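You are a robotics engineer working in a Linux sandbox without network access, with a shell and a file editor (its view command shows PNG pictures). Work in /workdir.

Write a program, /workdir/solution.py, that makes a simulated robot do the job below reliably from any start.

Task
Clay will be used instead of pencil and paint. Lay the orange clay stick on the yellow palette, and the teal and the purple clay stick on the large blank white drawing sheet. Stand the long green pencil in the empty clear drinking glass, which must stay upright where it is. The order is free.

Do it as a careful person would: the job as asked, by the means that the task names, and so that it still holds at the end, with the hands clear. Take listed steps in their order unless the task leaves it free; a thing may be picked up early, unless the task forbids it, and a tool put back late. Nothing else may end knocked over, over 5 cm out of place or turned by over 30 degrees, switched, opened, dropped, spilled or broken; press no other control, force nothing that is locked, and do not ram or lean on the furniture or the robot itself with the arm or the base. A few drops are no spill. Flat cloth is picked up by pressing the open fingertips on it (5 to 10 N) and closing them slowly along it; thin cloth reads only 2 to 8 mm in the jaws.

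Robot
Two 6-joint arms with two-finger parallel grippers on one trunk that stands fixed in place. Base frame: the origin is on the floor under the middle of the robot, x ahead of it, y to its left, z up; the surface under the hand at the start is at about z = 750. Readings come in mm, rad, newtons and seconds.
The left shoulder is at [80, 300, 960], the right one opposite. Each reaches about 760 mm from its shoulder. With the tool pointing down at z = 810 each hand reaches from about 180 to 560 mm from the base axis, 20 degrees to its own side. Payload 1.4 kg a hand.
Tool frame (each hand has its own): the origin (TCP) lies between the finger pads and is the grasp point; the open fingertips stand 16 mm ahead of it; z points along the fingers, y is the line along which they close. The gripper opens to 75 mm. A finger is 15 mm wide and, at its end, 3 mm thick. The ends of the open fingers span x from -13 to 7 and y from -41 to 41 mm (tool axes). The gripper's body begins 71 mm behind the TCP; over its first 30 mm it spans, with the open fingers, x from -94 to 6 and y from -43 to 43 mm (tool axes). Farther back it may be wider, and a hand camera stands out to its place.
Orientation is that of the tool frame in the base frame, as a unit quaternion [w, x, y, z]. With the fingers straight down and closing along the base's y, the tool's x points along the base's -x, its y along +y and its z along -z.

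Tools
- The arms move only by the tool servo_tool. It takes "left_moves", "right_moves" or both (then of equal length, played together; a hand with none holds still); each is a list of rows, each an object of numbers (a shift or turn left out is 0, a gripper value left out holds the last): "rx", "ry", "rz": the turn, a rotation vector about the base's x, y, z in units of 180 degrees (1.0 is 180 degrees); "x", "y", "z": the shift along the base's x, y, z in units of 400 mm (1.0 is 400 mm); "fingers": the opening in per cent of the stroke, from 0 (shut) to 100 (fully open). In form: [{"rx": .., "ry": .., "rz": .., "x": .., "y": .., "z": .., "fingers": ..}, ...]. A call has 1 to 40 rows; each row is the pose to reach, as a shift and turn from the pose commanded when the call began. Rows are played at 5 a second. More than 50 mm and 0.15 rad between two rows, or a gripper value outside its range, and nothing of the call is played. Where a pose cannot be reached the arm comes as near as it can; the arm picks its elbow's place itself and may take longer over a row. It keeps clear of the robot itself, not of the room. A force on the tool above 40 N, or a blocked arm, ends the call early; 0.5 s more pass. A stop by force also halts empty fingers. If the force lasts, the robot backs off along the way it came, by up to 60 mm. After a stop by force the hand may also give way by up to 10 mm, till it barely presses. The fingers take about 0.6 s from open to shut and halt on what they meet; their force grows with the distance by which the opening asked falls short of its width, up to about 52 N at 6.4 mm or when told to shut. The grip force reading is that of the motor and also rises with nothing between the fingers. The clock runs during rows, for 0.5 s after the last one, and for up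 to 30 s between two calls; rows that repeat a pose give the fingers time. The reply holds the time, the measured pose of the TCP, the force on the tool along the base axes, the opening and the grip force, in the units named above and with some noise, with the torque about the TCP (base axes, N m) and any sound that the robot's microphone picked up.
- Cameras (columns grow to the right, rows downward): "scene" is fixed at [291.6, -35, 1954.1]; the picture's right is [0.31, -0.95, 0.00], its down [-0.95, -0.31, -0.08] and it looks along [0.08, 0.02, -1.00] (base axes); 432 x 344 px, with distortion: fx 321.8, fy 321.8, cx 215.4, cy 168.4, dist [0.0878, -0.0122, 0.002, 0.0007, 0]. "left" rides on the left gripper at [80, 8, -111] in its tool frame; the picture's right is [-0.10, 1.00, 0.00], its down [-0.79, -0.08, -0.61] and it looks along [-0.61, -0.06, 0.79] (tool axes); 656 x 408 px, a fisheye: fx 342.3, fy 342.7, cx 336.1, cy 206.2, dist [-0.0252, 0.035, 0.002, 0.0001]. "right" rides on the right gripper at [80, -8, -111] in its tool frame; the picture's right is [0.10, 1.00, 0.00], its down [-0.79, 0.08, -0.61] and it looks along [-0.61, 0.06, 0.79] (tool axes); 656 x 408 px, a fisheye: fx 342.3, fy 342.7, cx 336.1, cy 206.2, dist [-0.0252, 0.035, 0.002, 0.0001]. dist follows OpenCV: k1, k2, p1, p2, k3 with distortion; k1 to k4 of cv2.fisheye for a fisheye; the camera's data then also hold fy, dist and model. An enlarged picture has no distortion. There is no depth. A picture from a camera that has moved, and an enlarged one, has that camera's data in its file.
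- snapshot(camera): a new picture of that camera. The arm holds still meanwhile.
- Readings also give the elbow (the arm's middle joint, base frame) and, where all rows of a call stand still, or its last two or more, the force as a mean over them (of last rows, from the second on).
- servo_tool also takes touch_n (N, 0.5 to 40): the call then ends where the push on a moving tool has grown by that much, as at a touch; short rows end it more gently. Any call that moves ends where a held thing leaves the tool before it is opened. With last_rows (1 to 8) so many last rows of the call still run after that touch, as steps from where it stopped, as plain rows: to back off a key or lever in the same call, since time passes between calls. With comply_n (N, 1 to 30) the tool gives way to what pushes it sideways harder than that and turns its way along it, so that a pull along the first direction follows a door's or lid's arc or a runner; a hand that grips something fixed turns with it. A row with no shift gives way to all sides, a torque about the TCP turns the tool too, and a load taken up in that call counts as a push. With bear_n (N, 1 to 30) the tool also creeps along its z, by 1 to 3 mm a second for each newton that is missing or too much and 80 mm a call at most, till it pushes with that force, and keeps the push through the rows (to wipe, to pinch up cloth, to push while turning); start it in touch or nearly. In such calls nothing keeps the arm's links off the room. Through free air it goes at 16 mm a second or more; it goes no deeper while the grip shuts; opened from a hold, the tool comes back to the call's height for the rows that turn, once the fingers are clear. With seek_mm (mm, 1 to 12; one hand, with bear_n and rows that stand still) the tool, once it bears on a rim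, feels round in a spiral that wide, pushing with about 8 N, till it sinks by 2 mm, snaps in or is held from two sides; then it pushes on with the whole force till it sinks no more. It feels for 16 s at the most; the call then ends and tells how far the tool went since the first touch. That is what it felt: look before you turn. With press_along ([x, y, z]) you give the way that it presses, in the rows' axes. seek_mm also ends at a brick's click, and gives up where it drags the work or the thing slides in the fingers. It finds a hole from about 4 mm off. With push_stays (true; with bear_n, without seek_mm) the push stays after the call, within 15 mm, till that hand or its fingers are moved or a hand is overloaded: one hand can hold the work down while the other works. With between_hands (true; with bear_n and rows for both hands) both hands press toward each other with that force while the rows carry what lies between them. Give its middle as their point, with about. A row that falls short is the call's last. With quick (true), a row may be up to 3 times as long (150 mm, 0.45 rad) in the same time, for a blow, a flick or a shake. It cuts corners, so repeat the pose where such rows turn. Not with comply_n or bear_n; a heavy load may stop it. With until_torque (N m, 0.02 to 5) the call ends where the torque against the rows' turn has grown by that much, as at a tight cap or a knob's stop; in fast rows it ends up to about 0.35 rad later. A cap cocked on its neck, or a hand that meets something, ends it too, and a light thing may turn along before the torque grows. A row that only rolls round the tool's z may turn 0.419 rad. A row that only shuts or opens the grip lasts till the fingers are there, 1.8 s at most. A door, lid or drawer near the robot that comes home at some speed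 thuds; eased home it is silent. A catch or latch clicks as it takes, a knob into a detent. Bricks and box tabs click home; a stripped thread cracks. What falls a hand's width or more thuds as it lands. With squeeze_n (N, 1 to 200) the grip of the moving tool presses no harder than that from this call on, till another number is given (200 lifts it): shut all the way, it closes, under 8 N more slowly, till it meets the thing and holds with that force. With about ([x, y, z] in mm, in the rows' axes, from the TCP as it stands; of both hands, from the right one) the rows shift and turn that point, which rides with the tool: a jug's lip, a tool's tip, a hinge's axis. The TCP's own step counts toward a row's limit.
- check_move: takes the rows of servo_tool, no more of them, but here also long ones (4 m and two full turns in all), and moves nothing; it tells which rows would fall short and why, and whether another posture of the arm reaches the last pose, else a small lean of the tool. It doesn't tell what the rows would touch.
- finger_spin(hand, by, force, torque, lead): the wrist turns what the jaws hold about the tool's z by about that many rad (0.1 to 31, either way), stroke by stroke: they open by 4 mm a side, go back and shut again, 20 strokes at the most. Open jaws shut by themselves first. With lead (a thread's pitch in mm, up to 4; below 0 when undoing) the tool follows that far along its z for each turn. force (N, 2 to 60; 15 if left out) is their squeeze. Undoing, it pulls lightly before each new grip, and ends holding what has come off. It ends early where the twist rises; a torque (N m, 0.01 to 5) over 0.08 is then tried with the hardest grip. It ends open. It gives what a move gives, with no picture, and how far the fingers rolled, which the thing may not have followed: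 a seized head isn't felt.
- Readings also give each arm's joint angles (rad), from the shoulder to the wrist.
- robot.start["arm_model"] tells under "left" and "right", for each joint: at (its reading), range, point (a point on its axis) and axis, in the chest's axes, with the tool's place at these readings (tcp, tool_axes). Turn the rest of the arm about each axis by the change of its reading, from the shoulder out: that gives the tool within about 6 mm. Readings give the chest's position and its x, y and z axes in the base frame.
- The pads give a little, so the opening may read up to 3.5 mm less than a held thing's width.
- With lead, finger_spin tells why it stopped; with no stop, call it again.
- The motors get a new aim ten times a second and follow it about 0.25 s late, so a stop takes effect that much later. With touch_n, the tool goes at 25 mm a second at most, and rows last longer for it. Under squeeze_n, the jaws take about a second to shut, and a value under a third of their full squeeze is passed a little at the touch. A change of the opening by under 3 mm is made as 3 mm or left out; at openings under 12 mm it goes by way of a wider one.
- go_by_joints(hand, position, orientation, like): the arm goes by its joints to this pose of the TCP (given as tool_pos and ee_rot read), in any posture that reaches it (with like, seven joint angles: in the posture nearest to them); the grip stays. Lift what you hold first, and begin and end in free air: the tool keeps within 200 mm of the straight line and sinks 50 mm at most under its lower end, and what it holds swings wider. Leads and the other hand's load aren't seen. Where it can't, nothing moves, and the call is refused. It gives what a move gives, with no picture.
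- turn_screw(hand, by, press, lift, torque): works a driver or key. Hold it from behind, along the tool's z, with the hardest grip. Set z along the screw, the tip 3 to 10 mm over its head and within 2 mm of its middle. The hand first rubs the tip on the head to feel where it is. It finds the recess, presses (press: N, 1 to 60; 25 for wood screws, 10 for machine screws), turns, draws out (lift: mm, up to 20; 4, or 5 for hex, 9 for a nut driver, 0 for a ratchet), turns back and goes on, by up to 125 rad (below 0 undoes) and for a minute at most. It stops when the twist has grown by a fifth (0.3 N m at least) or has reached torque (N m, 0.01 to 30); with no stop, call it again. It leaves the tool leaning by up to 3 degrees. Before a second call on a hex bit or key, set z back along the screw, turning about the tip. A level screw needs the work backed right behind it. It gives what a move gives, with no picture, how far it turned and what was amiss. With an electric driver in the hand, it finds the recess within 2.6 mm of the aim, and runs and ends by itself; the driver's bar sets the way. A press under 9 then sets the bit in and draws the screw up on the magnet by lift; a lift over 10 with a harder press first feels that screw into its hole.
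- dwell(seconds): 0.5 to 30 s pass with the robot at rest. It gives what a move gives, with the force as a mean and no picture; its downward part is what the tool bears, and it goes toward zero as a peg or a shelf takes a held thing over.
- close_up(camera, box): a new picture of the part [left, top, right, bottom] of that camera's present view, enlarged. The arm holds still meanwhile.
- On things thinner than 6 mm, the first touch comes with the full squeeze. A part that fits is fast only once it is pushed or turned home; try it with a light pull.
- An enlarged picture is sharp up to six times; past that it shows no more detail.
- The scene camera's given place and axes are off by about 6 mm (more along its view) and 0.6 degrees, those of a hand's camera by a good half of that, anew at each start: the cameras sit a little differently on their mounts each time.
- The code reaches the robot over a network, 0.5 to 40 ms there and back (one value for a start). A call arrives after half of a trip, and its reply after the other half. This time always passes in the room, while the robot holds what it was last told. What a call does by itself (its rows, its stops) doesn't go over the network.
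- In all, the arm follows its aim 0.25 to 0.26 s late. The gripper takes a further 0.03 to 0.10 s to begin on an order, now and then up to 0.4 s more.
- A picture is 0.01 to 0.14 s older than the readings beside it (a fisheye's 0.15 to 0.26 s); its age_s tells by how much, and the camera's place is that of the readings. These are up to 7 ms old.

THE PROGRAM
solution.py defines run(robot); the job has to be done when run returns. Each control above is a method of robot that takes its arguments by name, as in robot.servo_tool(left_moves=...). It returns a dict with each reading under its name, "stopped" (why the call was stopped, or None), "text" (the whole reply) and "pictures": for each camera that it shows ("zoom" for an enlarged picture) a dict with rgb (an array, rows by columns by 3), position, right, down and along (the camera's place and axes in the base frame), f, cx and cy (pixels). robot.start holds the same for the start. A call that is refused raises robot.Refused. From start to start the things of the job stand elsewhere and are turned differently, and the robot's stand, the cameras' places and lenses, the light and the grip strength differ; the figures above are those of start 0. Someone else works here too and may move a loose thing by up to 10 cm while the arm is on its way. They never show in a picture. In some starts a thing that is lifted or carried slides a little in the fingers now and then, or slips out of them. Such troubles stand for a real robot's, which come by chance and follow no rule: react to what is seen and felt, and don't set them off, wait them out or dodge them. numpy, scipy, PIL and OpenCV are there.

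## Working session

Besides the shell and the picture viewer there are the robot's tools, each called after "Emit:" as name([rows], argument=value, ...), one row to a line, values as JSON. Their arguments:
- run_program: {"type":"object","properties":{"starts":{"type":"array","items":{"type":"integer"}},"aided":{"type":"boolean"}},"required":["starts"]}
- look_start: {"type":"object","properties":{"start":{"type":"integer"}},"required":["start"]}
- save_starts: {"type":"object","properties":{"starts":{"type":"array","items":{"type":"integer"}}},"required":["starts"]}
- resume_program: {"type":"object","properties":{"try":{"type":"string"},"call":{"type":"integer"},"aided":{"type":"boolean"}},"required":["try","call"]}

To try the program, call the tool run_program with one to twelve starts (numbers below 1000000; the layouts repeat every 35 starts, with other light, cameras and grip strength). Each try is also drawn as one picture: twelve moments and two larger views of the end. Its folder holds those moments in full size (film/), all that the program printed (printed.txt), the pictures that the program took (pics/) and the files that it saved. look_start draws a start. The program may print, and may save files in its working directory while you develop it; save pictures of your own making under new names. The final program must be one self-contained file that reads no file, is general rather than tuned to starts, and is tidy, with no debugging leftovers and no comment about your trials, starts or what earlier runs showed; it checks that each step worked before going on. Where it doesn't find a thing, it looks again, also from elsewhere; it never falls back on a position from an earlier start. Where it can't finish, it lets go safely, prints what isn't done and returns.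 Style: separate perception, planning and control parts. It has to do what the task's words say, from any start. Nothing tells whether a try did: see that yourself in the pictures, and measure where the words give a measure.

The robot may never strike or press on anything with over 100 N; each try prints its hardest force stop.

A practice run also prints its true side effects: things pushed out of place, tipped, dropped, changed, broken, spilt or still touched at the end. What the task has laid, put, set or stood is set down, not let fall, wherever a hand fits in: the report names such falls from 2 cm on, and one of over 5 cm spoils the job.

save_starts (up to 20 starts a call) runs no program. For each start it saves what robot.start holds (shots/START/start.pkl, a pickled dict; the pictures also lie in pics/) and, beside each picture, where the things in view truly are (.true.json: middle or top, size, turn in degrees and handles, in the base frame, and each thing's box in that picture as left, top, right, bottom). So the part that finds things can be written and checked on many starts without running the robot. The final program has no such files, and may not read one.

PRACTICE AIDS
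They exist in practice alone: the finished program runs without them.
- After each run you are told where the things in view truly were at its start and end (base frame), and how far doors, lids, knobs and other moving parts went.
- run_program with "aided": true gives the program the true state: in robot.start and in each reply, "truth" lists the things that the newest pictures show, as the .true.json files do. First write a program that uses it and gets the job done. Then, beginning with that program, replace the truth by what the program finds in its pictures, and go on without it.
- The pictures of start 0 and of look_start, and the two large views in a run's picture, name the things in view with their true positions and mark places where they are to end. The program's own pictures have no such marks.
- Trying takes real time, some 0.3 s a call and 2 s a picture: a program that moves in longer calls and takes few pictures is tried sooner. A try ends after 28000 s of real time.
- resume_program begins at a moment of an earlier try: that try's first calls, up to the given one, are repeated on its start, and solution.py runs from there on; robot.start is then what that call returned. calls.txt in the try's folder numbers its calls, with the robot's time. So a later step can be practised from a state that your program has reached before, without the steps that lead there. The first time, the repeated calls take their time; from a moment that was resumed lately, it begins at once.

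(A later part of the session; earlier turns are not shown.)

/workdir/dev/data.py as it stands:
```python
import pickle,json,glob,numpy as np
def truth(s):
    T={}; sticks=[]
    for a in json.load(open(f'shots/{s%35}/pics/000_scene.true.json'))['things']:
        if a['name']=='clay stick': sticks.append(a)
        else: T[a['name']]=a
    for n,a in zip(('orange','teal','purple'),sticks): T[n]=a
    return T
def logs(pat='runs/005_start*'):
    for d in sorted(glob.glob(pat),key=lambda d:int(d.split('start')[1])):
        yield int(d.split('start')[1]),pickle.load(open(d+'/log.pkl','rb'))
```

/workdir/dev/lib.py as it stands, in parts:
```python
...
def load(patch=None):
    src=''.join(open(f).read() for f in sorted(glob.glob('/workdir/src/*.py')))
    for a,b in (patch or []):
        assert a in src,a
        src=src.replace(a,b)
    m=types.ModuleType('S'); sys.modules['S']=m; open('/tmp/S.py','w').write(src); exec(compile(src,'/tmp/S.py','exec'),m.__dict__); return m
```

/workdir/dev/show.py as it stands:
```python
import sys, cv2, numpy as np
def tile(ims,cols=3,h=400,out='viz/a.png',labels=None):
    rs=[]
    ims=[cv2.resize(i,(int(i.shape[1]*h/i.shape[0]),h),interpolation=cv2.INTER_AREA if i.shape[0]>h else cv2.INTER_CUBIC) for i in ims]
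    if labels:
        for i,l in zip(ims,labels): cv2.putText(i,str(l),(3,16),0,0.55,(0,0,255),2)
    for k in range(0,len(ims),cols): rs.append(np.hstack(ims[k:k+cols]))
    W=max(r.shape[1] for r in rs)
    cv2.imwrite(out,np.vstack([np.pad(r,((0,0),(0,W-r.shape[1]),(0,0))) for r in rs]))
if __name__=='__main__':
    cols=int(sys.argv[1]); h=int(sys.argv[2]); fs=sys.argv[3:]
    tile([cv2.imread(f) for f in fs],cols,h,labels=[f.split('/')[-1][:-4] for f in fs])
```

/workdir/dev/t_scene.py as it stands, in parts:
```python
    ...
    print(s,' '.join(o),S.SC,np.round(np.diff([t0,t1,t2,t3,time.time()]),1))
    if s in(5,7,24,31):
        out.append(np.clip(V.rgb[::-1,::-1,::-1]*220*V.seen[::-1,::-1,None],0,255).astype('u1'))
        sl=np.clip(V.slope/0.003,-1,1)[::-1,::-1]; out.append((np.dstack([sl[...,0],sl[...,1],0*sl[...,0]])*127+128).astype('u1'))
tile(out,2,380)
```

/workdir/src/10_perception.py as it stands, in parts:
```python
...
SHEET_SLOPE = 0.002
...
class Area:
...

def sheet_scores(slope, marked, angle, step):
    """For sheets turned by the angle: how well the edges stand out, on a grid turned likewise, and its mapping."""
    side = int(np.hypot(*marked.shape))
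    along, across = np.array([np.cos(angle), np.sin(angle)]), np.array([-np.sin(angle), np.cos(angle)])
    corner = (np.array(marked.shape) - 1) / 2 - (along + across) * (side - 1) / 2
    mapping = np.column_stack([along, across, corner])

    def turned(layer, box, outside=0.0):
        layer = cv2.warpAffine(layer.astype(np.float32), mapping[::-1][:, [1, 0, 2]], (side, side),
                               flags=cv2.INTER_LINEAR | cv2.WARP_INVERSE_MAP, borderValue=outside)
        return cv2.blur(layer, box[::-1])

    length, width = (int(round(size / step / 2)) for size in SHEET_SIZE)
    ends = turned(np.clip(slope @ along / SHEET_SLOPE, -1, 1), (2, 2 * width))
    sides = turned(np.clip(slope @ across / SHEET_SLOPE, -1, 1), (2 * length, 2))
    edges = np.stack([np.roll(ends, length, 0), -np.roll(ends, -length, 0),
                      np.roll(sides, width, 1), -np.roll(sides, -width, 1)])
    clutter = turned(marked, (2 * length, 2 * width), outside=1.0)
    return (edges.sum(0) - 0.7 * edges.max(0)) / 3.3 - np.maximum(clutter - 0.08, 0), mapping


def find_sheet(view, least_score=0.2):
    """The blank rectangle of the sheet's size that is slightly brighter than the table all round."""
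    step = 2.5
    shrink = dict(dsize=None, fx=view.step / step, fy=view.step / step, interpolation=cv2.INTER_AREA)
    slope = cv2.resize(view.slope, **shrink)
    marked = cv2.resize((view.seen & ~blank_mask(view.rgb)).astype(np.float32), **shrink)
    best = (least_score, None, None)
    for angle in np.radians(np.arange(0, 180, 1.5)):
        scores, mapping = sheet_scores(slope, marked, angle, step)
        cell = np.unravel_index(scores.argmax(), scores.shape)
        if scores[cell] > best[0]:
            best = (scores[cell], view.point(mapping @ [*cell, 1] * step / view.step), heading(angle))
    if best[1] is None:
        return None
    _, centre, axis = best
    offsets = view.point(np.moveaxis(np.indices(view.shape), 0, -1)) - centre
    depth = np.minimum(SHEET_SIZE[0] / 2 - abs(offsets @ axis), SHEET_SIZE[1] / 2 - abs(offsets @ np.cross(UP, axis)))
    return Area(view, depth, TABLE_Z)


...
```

View /workdir/start0/pics/000_scene.png

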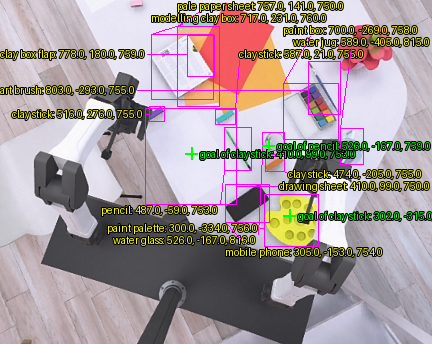

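```bash
cd /workdir && python dev/t_scene.py; python -c "
import json
for s in (0,1):
  for a in json.load(open(f'shots/{s}/pics/000_scene.true.json'))['things']: print(s,{k:v for k,v in a.items() if k not in('box',)})
"; ls runs/005_start1 runs/005_start1/film
```

```text
1 or[ 12. -13.] te[ 12. -13.] pu - gr[ 11. -13.] pa[ 15. -35.]86 dr[ 11. -13.]105 gl[ 11. -12.] [[755.0, 93.0]]None [0.99, 0.97, 0.5, 0.96, 0.46, 0.77] [3.  0.3 0.9 0.2]
2 or[ 2. -3.] te[ 4. -2.] pu[5. 0.] gr[ 3. -3.] pa[ 11. -22.]85 dr[1. 1.]105 gl[ 3. -4.] [[580.0, -417.0]][589.0, -405.0, 815.0] [1.0, 1.0, 1.0, 0.98, 0.79, 0.76] [3.4 0.4 0.9 0.2]
5 or[-7. -0.] te[-8.  1.] pu[-9.  1.] gr[-8. -0.] pa[-21.  10.]86 dr[-10.   2.]105 gl[-6.  1.] [[563.0, -412.0]][589.0, -405.0, 815.0] [0.99, 0.98, 1.0, 0.93, 0.86, 0.85] [3.2 0.4 0.8 0.2]
7 or[5. 6.] te[4. 6.] pu[3. 5.] gr[5. 7.] pa[23. -6.]85 dr[0. 6.]105 gl[4. 7.] [[580.0, -404.0]][589.0, -405.0, 815.0] [0.96, 1.0, 1.0, 0.9, 0.88, 0.81] [3.1 0.3 0.8 0.2]
10 or[-7. -2.] te[-6. -0.] pu[-8.  3.] gr[-7. -2.] pa[ -6. -23.]86 dr[-6.  1.]105 gl[-6. -2.] [[589.0, -383.0]][624.0, -370.0, 815.0] [0.96, 0.99, 1.0, 0.91, 0.7, 0.71] [3.1 0.3 0.8 0.2]
12 or[7. 2.] te[5. 2.] pu[3. 1.] gr[7. 3.] pa[-10.  -6.]86 dr[5. 2.]105 gl[8. 2.] [[549.0, -450.0]][554.0, -440.0, 815.0] [1.0, 0.99, 1.0, 0.89, 0.7, 0.84] [2.8 0.4 1.  0.3]
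18 or[-12.  -6.] te[-11.  -6.] pu[-9. -7.] gr[-11.  -7.] pa[-20. -25.]86 dr[-10.  -5.]105 gl[-11.  -6.] [[554.0, -421.0]][589.0, -405.0, 815.0] [0.98, 0.96, 0.98, 0.78, 0.81, 0.79] [2.9 0.4 0.9 0.2]
22 or[-8.  4.] te[-11.   2.] pu - gr[-8.  4.] pa[-24.   4.]85 dr[  57. -521.]105 gl[-9.  4.] [[674.0, 167.0]][703.0, 180.0, 815.0] [0.99, 0.99, 0.5, 0.93, 0.43, 0.8] [2.8 0.3 0.8 0.2]
24 or[5. 8.] te[1. 8.] pu - gr[4. 6.] pa[  7. -15.]85 dr[  63. -540.]105 gl[ 3. 10.] [[697.0, 172.0]][703.0, 180.0, 815.0] [0.99, 0.99, 0.5, 0.88, 0.38, 0.79] [2.1 0.3 0.8 0.2]
29 or[-21.  -8.] te[-18.  -7.] pu[-17.  -2.] gr[-21.  -7.] pa[-16. -30.]88 dr[-18.  -2.]105 gl[-18.  -7.] [[510.0, -463.0]][554.0, -440.0, 815.0] [1.0, 1.0, 1.0, 0.96, 0.85, 0.74] [2.8 0.4 0.8 0.2]
31 or[21.  5.] te[20.  5.] pu[18.  5.] gr[20.  4.] pa[41.  6.]86 dr[20.  6.]105 gl[19.  5.] [[558.0, -445.0]][554.0, -440.0, 815.0] [1.0, 0.99, 0.99, 0.87, 0.81, 0.81] [3.1 0.4 0.8 0.2]
34 or[-7. -2.] te[-7. -4.] pu[-6. -3.] gr[-8. -2.] pa[-12. -21.]85 dr[ 358. -315.]105 gl[-8. -2.] [[455.0, -477.0], [687.0, 163.0]][703.0, 180.0, 815.0] [0.97, 0.82, 1.0, 0.77, 0.44, 0.87] [2.1 0.3 0.9 0.2]
0 {'name': 'clay stick', 'centre': [474.0, -205.0, 755.0], 'corners': [[453.0, -175.0, 755.0], [441.0, -190.0, 755.0], [494.0, -235.0, 755.0], [507.0, -220.0, 755.0]], 'top_z': 759.0}
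0 {'name': 'paint palette', 'centre': [300.0, -334.0, 756.0], 'size': [178.0, 214.0, 12.0], 'yaw': 17.0, 'tilt': 0, 'foot_top_z': [750.0, 762.0]}
0 {'name': 'clay stick', 'centre': [587.0, 21.0, 755.0], 'corners': [[566.0, 51.0, 755.0], [554.0, 36.0, 755.0], [608.0, -8.0, 755.0], [620.0, 7.0, 755.0]], 'top_z': 760.0}
0 {'name': 'drawing sheet', 'centre': [410.0, 99.0, 750.0], 'corners': [[423.0, 281.0, 750.0], [234.0, 52.0, 750.0], [396.0, -82.0, 750.0], [585.0, 147.0, 750.0]], 'top_z': 750.0, 'own_corners': [[585.0, 147.0, 750.0], [423.0, 281.0, 750.0], [234.0, 52.0, 750.0], [396.0, -82.0, 750.0]], 'lies_open': 1.0}
0 {'name': 'clay stick', 'centre': [516.0, 276.0, 755.0], 'corners': [[496.0, 305.0, 755.0], [483.0, 290.0, 755.0], [537.0, 246.0, 755.0], [549.0, 261.0, 755.0]], 'top_z': 759.0}
0 {'name': 'pencil', 'centre': [487.0, -59.0, 753.0], 'size': [187.0, 8.0, 7.0], 'yaw': 49.0, 'tilt': 0, 'foot_top_z': [750.0, 757.0]}
0 {'name': 'water glass', 'centre': [526.0, -167.0, 816.0], 'size': [62.0, 60.0, 132.0], 'yaw': 55.0, 'tilt': 0, 'foot_top_z': [750.0, 882.0]}
0 {'name': 'mobile phone', 'centre': [305.0, -153.0, 754.0], 'size': [153.0, 71.0, 8.0], 'yaw': 142.0, 'tilt': 0, 'foot_top_z': [750.0, 758.0]}
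0 {'name': 'phone power button', 'centre': [273.0, -174.0, 754.0], 'moves': 'slides', 'axis': [0.62, 0.79, 0.0], 'now': -0.0, 'shut_open': [0.0, 1.0]}
0 {'name': 'water jug', 'centre': [589.0, -405.0, 815.0], 'size': [139.0, 90.0, 130.0], 'yaw': 175.0, 'tilt': 0, 'foot_top_z': [750.0, 880.0]}
0 {'name': 'phone volume button', 'centre': [250.0, -155.0, 754.0], 'moves': 'slides', 'axis': [0.62, 0.79, 0.0], 'now': -0.0, 'shut_open': [0.0, 1.0]}
0 {'name': 'paint box', 'centre': [700.0, -269.0, 758.0], 'size': [165.0, 134.0, 16.0], 'yaw': 47.0, 'tilt': 0, 'foot_top_z': [750.0, 766.0]}
0 {'name': 'modelling clay box', 'centre': [717.0, 231.0, 760.0], 'size': [159.0, 183.0, 18.0], 'yaw': 140.0, 'tilt': 0, 'foot_top_z': [750.0, 769.0]}
0 {'name': 'pale paper sheet', 'centre': [757.0, 141.0, 750.0], 'corners': [[579.0, 176.0, 750.0], [664.0, -16.0, 750.0], [935.0, 105.0, 750.0], [850.0, 297.0, 750.0]], 'top_z': 751.0, 'own_corners': [[935.0, 105.0, 750.0], [850.0, 297.0, 750.0], [579.0, 176.0, 750.0], [664.0, -16.0, 750.0]], 'lies_open': 1.0}
0 {'name': 'clay box flap', 'centre': [778.0, 180.0, 759.0], 'handles': [[779.0, 179.0, 757.0]], 'moves': 'turns', 'axis': [-0.64, -0.77, 0.0], 'pivot': [778.0, 180.0, 769.0], 'now': 0.0, 'shut_open': [0.0, 170.0]}
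0 {'name': 'art brush', 'centre': [803.0, -293.0, 755.0], 'size': [225.0, 9.0, 10.0], 'yaw': 47.0, 'tilt': 0, 'foot_top_z': [750.0, 760.0]}
1 {'name': 'clay stick', 'centre': [530.0, 190.0, 755.0], 'corners': [[495.0, 197.0, 755.0], [496.0, 177.0, 755.0], [565.0, 183.0, 755.0], [564.0, 203.0, 755.0]], 'top_z': 759.0}
1 {'name': 'paint palette', 'centre': [472.0, -65.0, 756.0], 'size': [178.0, 214.0, 12.0], 'yaw': 22.0, 'tilt': 0, 'foot_top_z': [750.0, 762.0]}
1 {'name': 'clay stick', 'centre': [450.0, 430.0, 755.0], 'corners': [[414.0, 436.0, 755.0], [416.0, 417.0, 755.0], [485.0, 424.0, 755.0], [483.0, 443.0, 755.0]], 'top_z': 760.0}
1 {'name': 'drawing sheet', 'centre': [269.0, 360.0, 750.0], 'corners': [[151.0, 498.0, 750.0], [179.0, 202.0, 750.0], [388.0, 222.0, 750.0], [360.0, 518.0, 750.0]], 'top_z': 750.0, 'own_corners': [[360.0, 518.0, 750.0], [151.0, 498.0, 750.0], [179.0, 202.0, 750.0], [388.0, 222.0, 750.0]], 'lies_open': 1.0}
1 {'name': 'clay stick', 'centre': [220.0, 560.0, 755.0], 'corners': [[185.0, 566.0, 755.0], [186.0, 547.0, 755.0], [255.0, 554.0, 755.0], [254.0, 573.0, 755.0]], 'top_z': 759.0}
1 {'name': 'pencil', 'centre': [375.0, 179.0, 753.0], 'size': [187.0, 8.0, 7.0], 'yaw': 3.0, 'tilt': 0, 'foot_top_z': [750.0, 757.0]}
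1 {'name': 'water glass', 'centre': [509.0, 247.0, 816.0], 'size': [62.0, 60.0, 132.0], 'yaw': -10.0, 'tilt': 0, 'foot_top_z': [750.0, 882.0]}
1 {'name': 'mobile phone', 'centre': [374.0, 107.0, 754.0], 'size': [153.0, 71.0, 8.0], 'yaw': -173.0, 'tilt': 0, 'foot_top_z': [750.0, 758.0]}
1 {'name': 'phone power button', 'centre': [366.0, 71.0, 754.0], 'moves': 'slides', 'axis': [-0.12, 0.99, 0.0], 'now': -0.0, 'shut_open': [0.0, 1.0]}
1 {'name': 'phone volume button', 'centre': [336.0, 67.0, 754.0], 'moves': 'slides', 'axis': [-0.12, 0.99, 0.0], 'now': -0.0, 'shut_open': [0.0, 1.0]}
1 {'name': 'sketch book', 'centre': [480.0, -592.0, 959.0], 'size': [110.0, 150.0, 22.0], 'yaw': 92.0, 'tilt': 0, 'foot_top_z': [948.0, 970.0]}
1 {'name': 'sketch book', 'centre': [510.0, -598.0, 941.0], 'size': [130.0, 180.0, 14.0], 'yaw': 90.0, 'tilt': 0, 'foot_top_z': [934.0, 948.0]}
1 {'name': 'paper sheet', 'centre': [566.0, 579.0, 751.0], 'corners': [[449.0, 441.0, 755.0], [657.0, 421.0, 750.0], [685.0, 717.0, 750.0], [475.0, 737.0, 751.0]], 'top_z': 755.0, 'own_corners': [[685.0, 717.0, 750.0], [475.0, 737.0, 751.0], [449.0, 441.0, 755.0], [657.0, 421.0, 750.0]], 'lies_open': 1.0}
1 {'name': 'paper sheet', 'centre': [630.0, 555.0, 750.0], 'corners': [[505.0, 423.0, 750.0], [713.0, 394.0, 750.0], [754.0, 688.0, 750.0], [546.0, 717.0, 751.0]], 'top_z': 751.0, 'own_corners': [[754.0, 688.0, 750.0], [546.0, 717.0, 751.0], [505.0, 423.0, 750.0], [713.0, 394.0, 750.0]], 'lies_open': 1.0}
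1 {'name': 'pale paper sheet', 'centre': [486.0, 635.0, 750.0], 'corners': [[334.0, 534.0, 750.0], [530.0, 458.0, 750.0], [637.0, 736.0, 750.0], [441.0, 811.0, 750.0]], 'top_z': 751.0, 'own_corners': [[637.0, 736.0, 750.0], [441.0, 811.0, 750.0], [334.0, 534.0, 750.0], [530.0, 458.0, 750.0]], 'lies_open': 1.0}
1 {'name': 'paint box', 'centre': [735.0, 305.0, 758.0], 'size': [165.0, 134.0, 16.0], 'yaw': 92.0, 'tilt': 0, 'foot_top_z': [750.0, 766.0]}
runs/005_start1:
calls.txt
film
film.png
log.pkl
pics
printed.txt
solution.py

runs/005_start1/film:
00_0s.png
01_0s.png
02_6s.png
03_6s.png
04_6s.png
05_6s.png
06_11s.png
07_11s.png
08_18s.png
09_18s.png
10_18s.png
11_18s.png
```

View /workdir/viz/a.png

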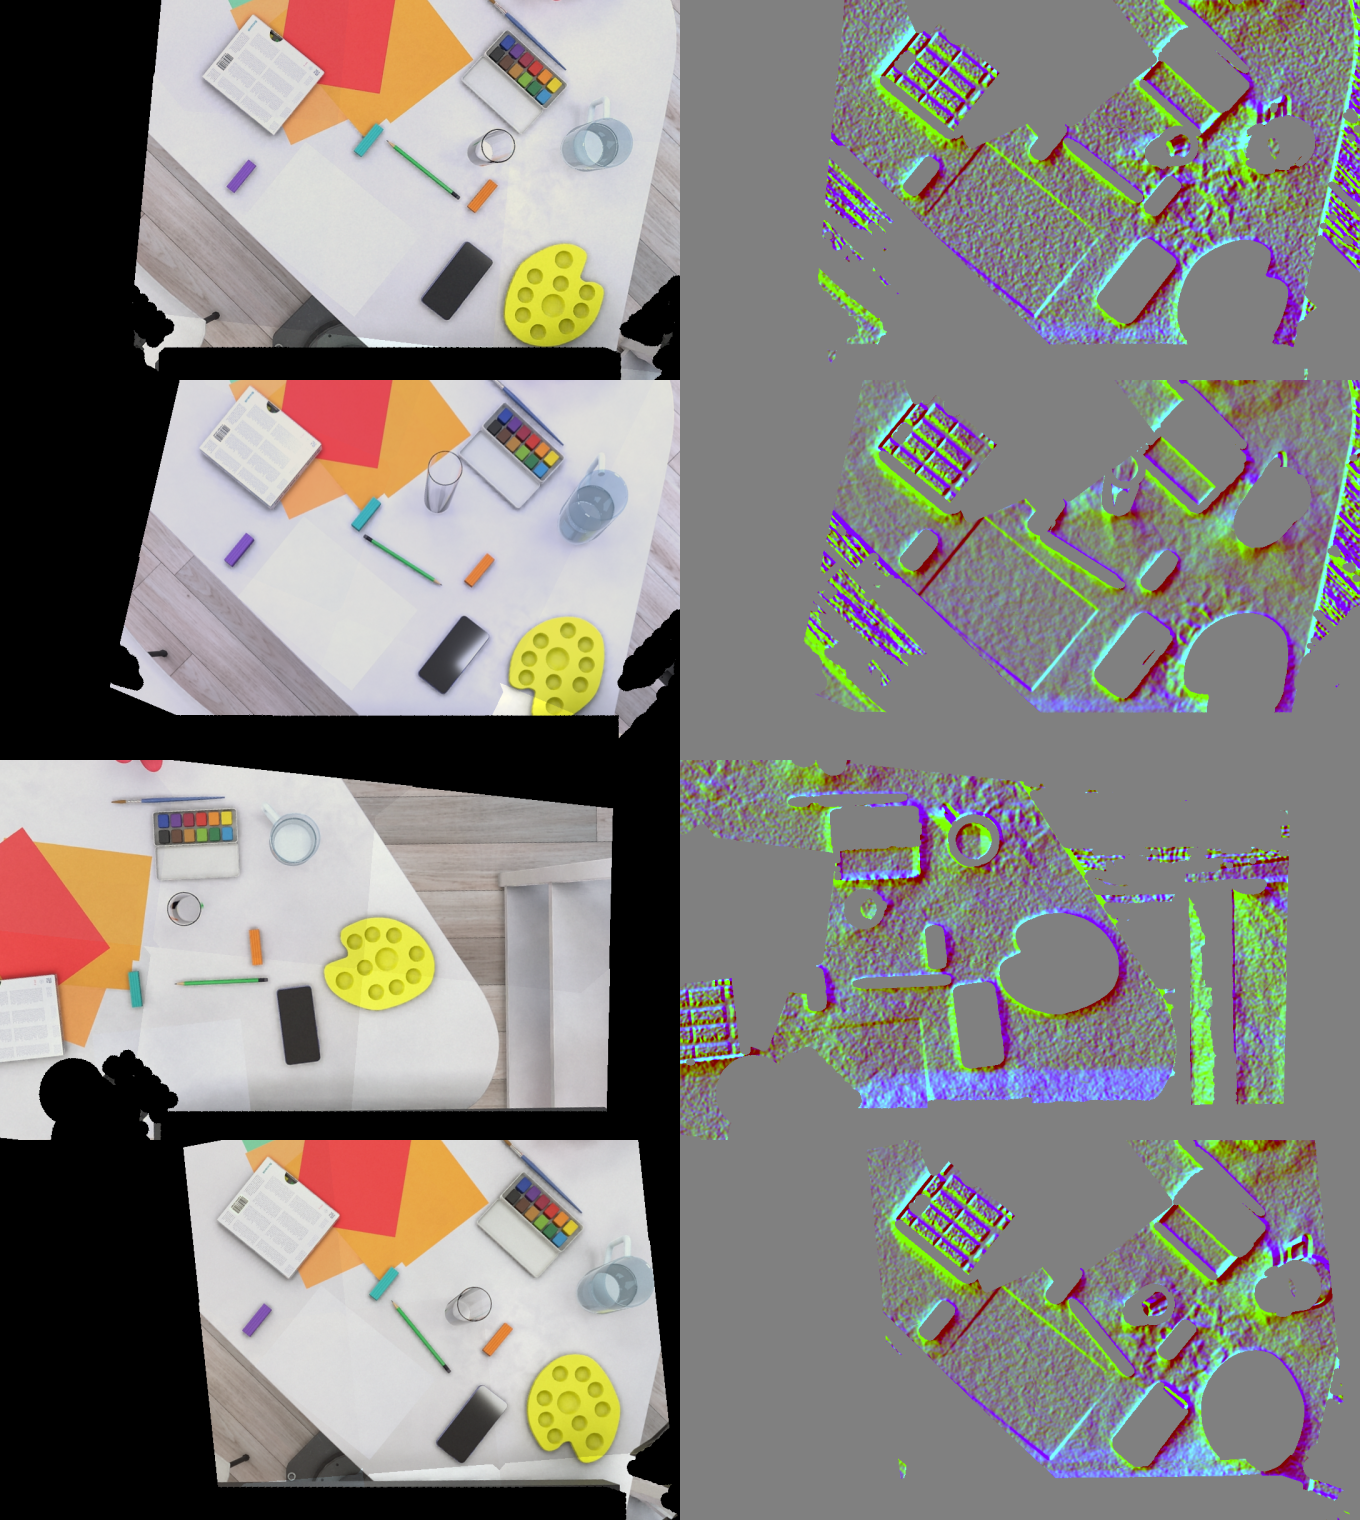

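```bash
cd /workdir && python dev/show.py 2 520 shots/24/pics/000_scene.png shots/22/pics/000_scene.png && cp viz/a.png viz/b.png && python dev/t_scene.py >/dev/null
```

```text
(no output)
```

```bash
cd /workdir && python - <<'E'
s=open('src/10_perception.py').read()
a='''    ends = turned(np.clip(slope @ along / SHEET_SLOPE, -1, 1), (2, 2 * width))
    sides = turned(np.clip(slope @ across / SHEET_SLOPE, -1, 1), (2 * length, 2))
    edges = np.stack([np.roll(ends, length, 0), -np.roll(ends, -length, 0),
                      np.roll(sides, width, 1), -np.roll(sides, -width, 1)])
'''
b='''    ends = turned(np.clip(slope @ along / SHEET_SLOPE, -1, 1), (2, 2 * width))
    sides = turned(np.clip(slope @ across / SHEET_SLOPE, -1, 1), (2 * length, 2))
    edges = np.stack([np.roll(ridges(ends, 0), length, 0), np.roll(ridges(-ends, 0), -length, 0),
                      np.roll(ridges(sides, 1), width, 1), np.roll(ridges(-sides, 1), -width, 1)])
'''
assert a in s
s=s.replace(a,b)
s=s.replace('''def sheet_scores(''','''def ridges(layer, axis, apart=3):
    """How far each cell rises above both its neighbours along that axis."""
    return np.maximum(layer - np.maximum(np.maximum(np.roll(layer, apart, axis), np.roll(layer, -apart, axis)), 0), 0)


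def sheet_scores(''')
s=s.replace("def find_sheet(view, least_score=0.2)","def find_sheet(view, least_score=0.1)")
open('src/10_perception.py','w').write(s)
E
python dev/t_scene.py | sed 's/or\[.*pa\[/pa[/'
```

```text
1 pa[ 15. -35.]86 dr[ 11. -13.]105 gl[ 11. -12.] [[755.0, 93.0]]None [0.99, 0.97, 0.5, 0.96, 0.44, 0.77] [3.  0.3 1.2 0.2]
2 pa[ 11. -22.]85 dr[-0. -1.]105 gl[ 3. -4.] [[580.0, -417.0]][589.0, -405.0, 815.0] [1.0, 1.0, 1.0, 0.98, 0.53, 0.76] [3.3 0.3 1.1 0.2]
5 pa[-21.  10.]86 dr[-10.   2.]105 gl[-6.  1.] [[563.0, -412.0]][589.0, -405.0, 815.0] [0.99, 0.98, 1.0, 0.93, 0.68, 0.85] [3.  0.4 1.1 0.2]
7 pa[23. -6.]85 dr[0. 6.]105 gl[4. 7.] [[580.0, -404.0]][589.0, -405.0, 815.0] [0.96, 1.0, 1.0, 0.9, 0.68, 0.81] [3.  0.3 1.  0.2]
10 pa[ -6. -23.]86 dr[-8. -0.]105 gl[-6. -2.] [[589.0, -383.0]][624.0, -370.0, 815.0] [0.96, 0.99, 1.0, 0.91, 0.51, 0.71] [3.2 0.4 1.1 0.2]
12 pa[-10.  -6.]86 dr[5. 2.]105 gl[8. 2.] [[549.0, -450.0]][554.0, -440.0, 815.0] [1.0, 0.99, 1.0, 0.89, 0.5, 0.84] [2.9 0.4 1.1 0.2]
18 pa[-20. -25.]86 dr[-10.  -5.]105 gl[-11.  -6.] [[554.0, -421.0]][589.0, -405.0, 815.0] [0.98, 0.96, 0.98, 0.78, 0.63, 0.79] [2.8 0.3 1.1 0.2]
22 pa[-24.   4.]85 dr[-9.  0.]105 gl[-9.  4.] [[674.0, 167.0]][703.0, 180.0, 815.0] [0.99, 0.99, 0.5, 0.93, 0.35, 0.8] [2.8 0.3 1.  0.2]
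24 pa[  7. -15.]85 dr[1. 3.]105 gl[ 3. 10.] [[697.0, 172.0]][703.0, 180.0, 815.0] [0.99, 0.99, 0.5, 0.88, 0.23, 0.79] [2.1 0.3 1.1 0.2]
29 pa[-16. -30.]88 dr[-18.  -2.]105 gl[-18.  -7.] [[510.0, -463.0]][554.0, -440.0, 815.0] [1.0, 1.0, 1.0, 0.96, 0.46, 0.74] [2.7 0.4 1.1 0.2]
31 pa[41.  6.]86 dr[20.  6.]105 gl[19.  5.] [[558.0, -445.0]][554.0, -440.0, 815.0] [1.0, 0.99, 0.99, 0.87, 0.53, 0.81] [3.1 0.4 1.1 0.2]
34 pa[-12. -21.]85 dr[ 522. -539.]105 gl[-8. -2.] [[455.0, -477.0], [687.0, 163.0]][703.0, 180.0, 815.0] [0.97, 0.82, 1.0, 0.77, 0.23, 0.87] [2.1 0.3 1.  0.2]
```

```bash
cd /workdir && sed -i 's/if s in(5,7,24,31)/if s in(34,22)/; s/tile(out,2,380)/tile(out,2,420)/' dev/t_scene.py && python dev/t_scene.py >/dev/null
```

```text
(no output)
```

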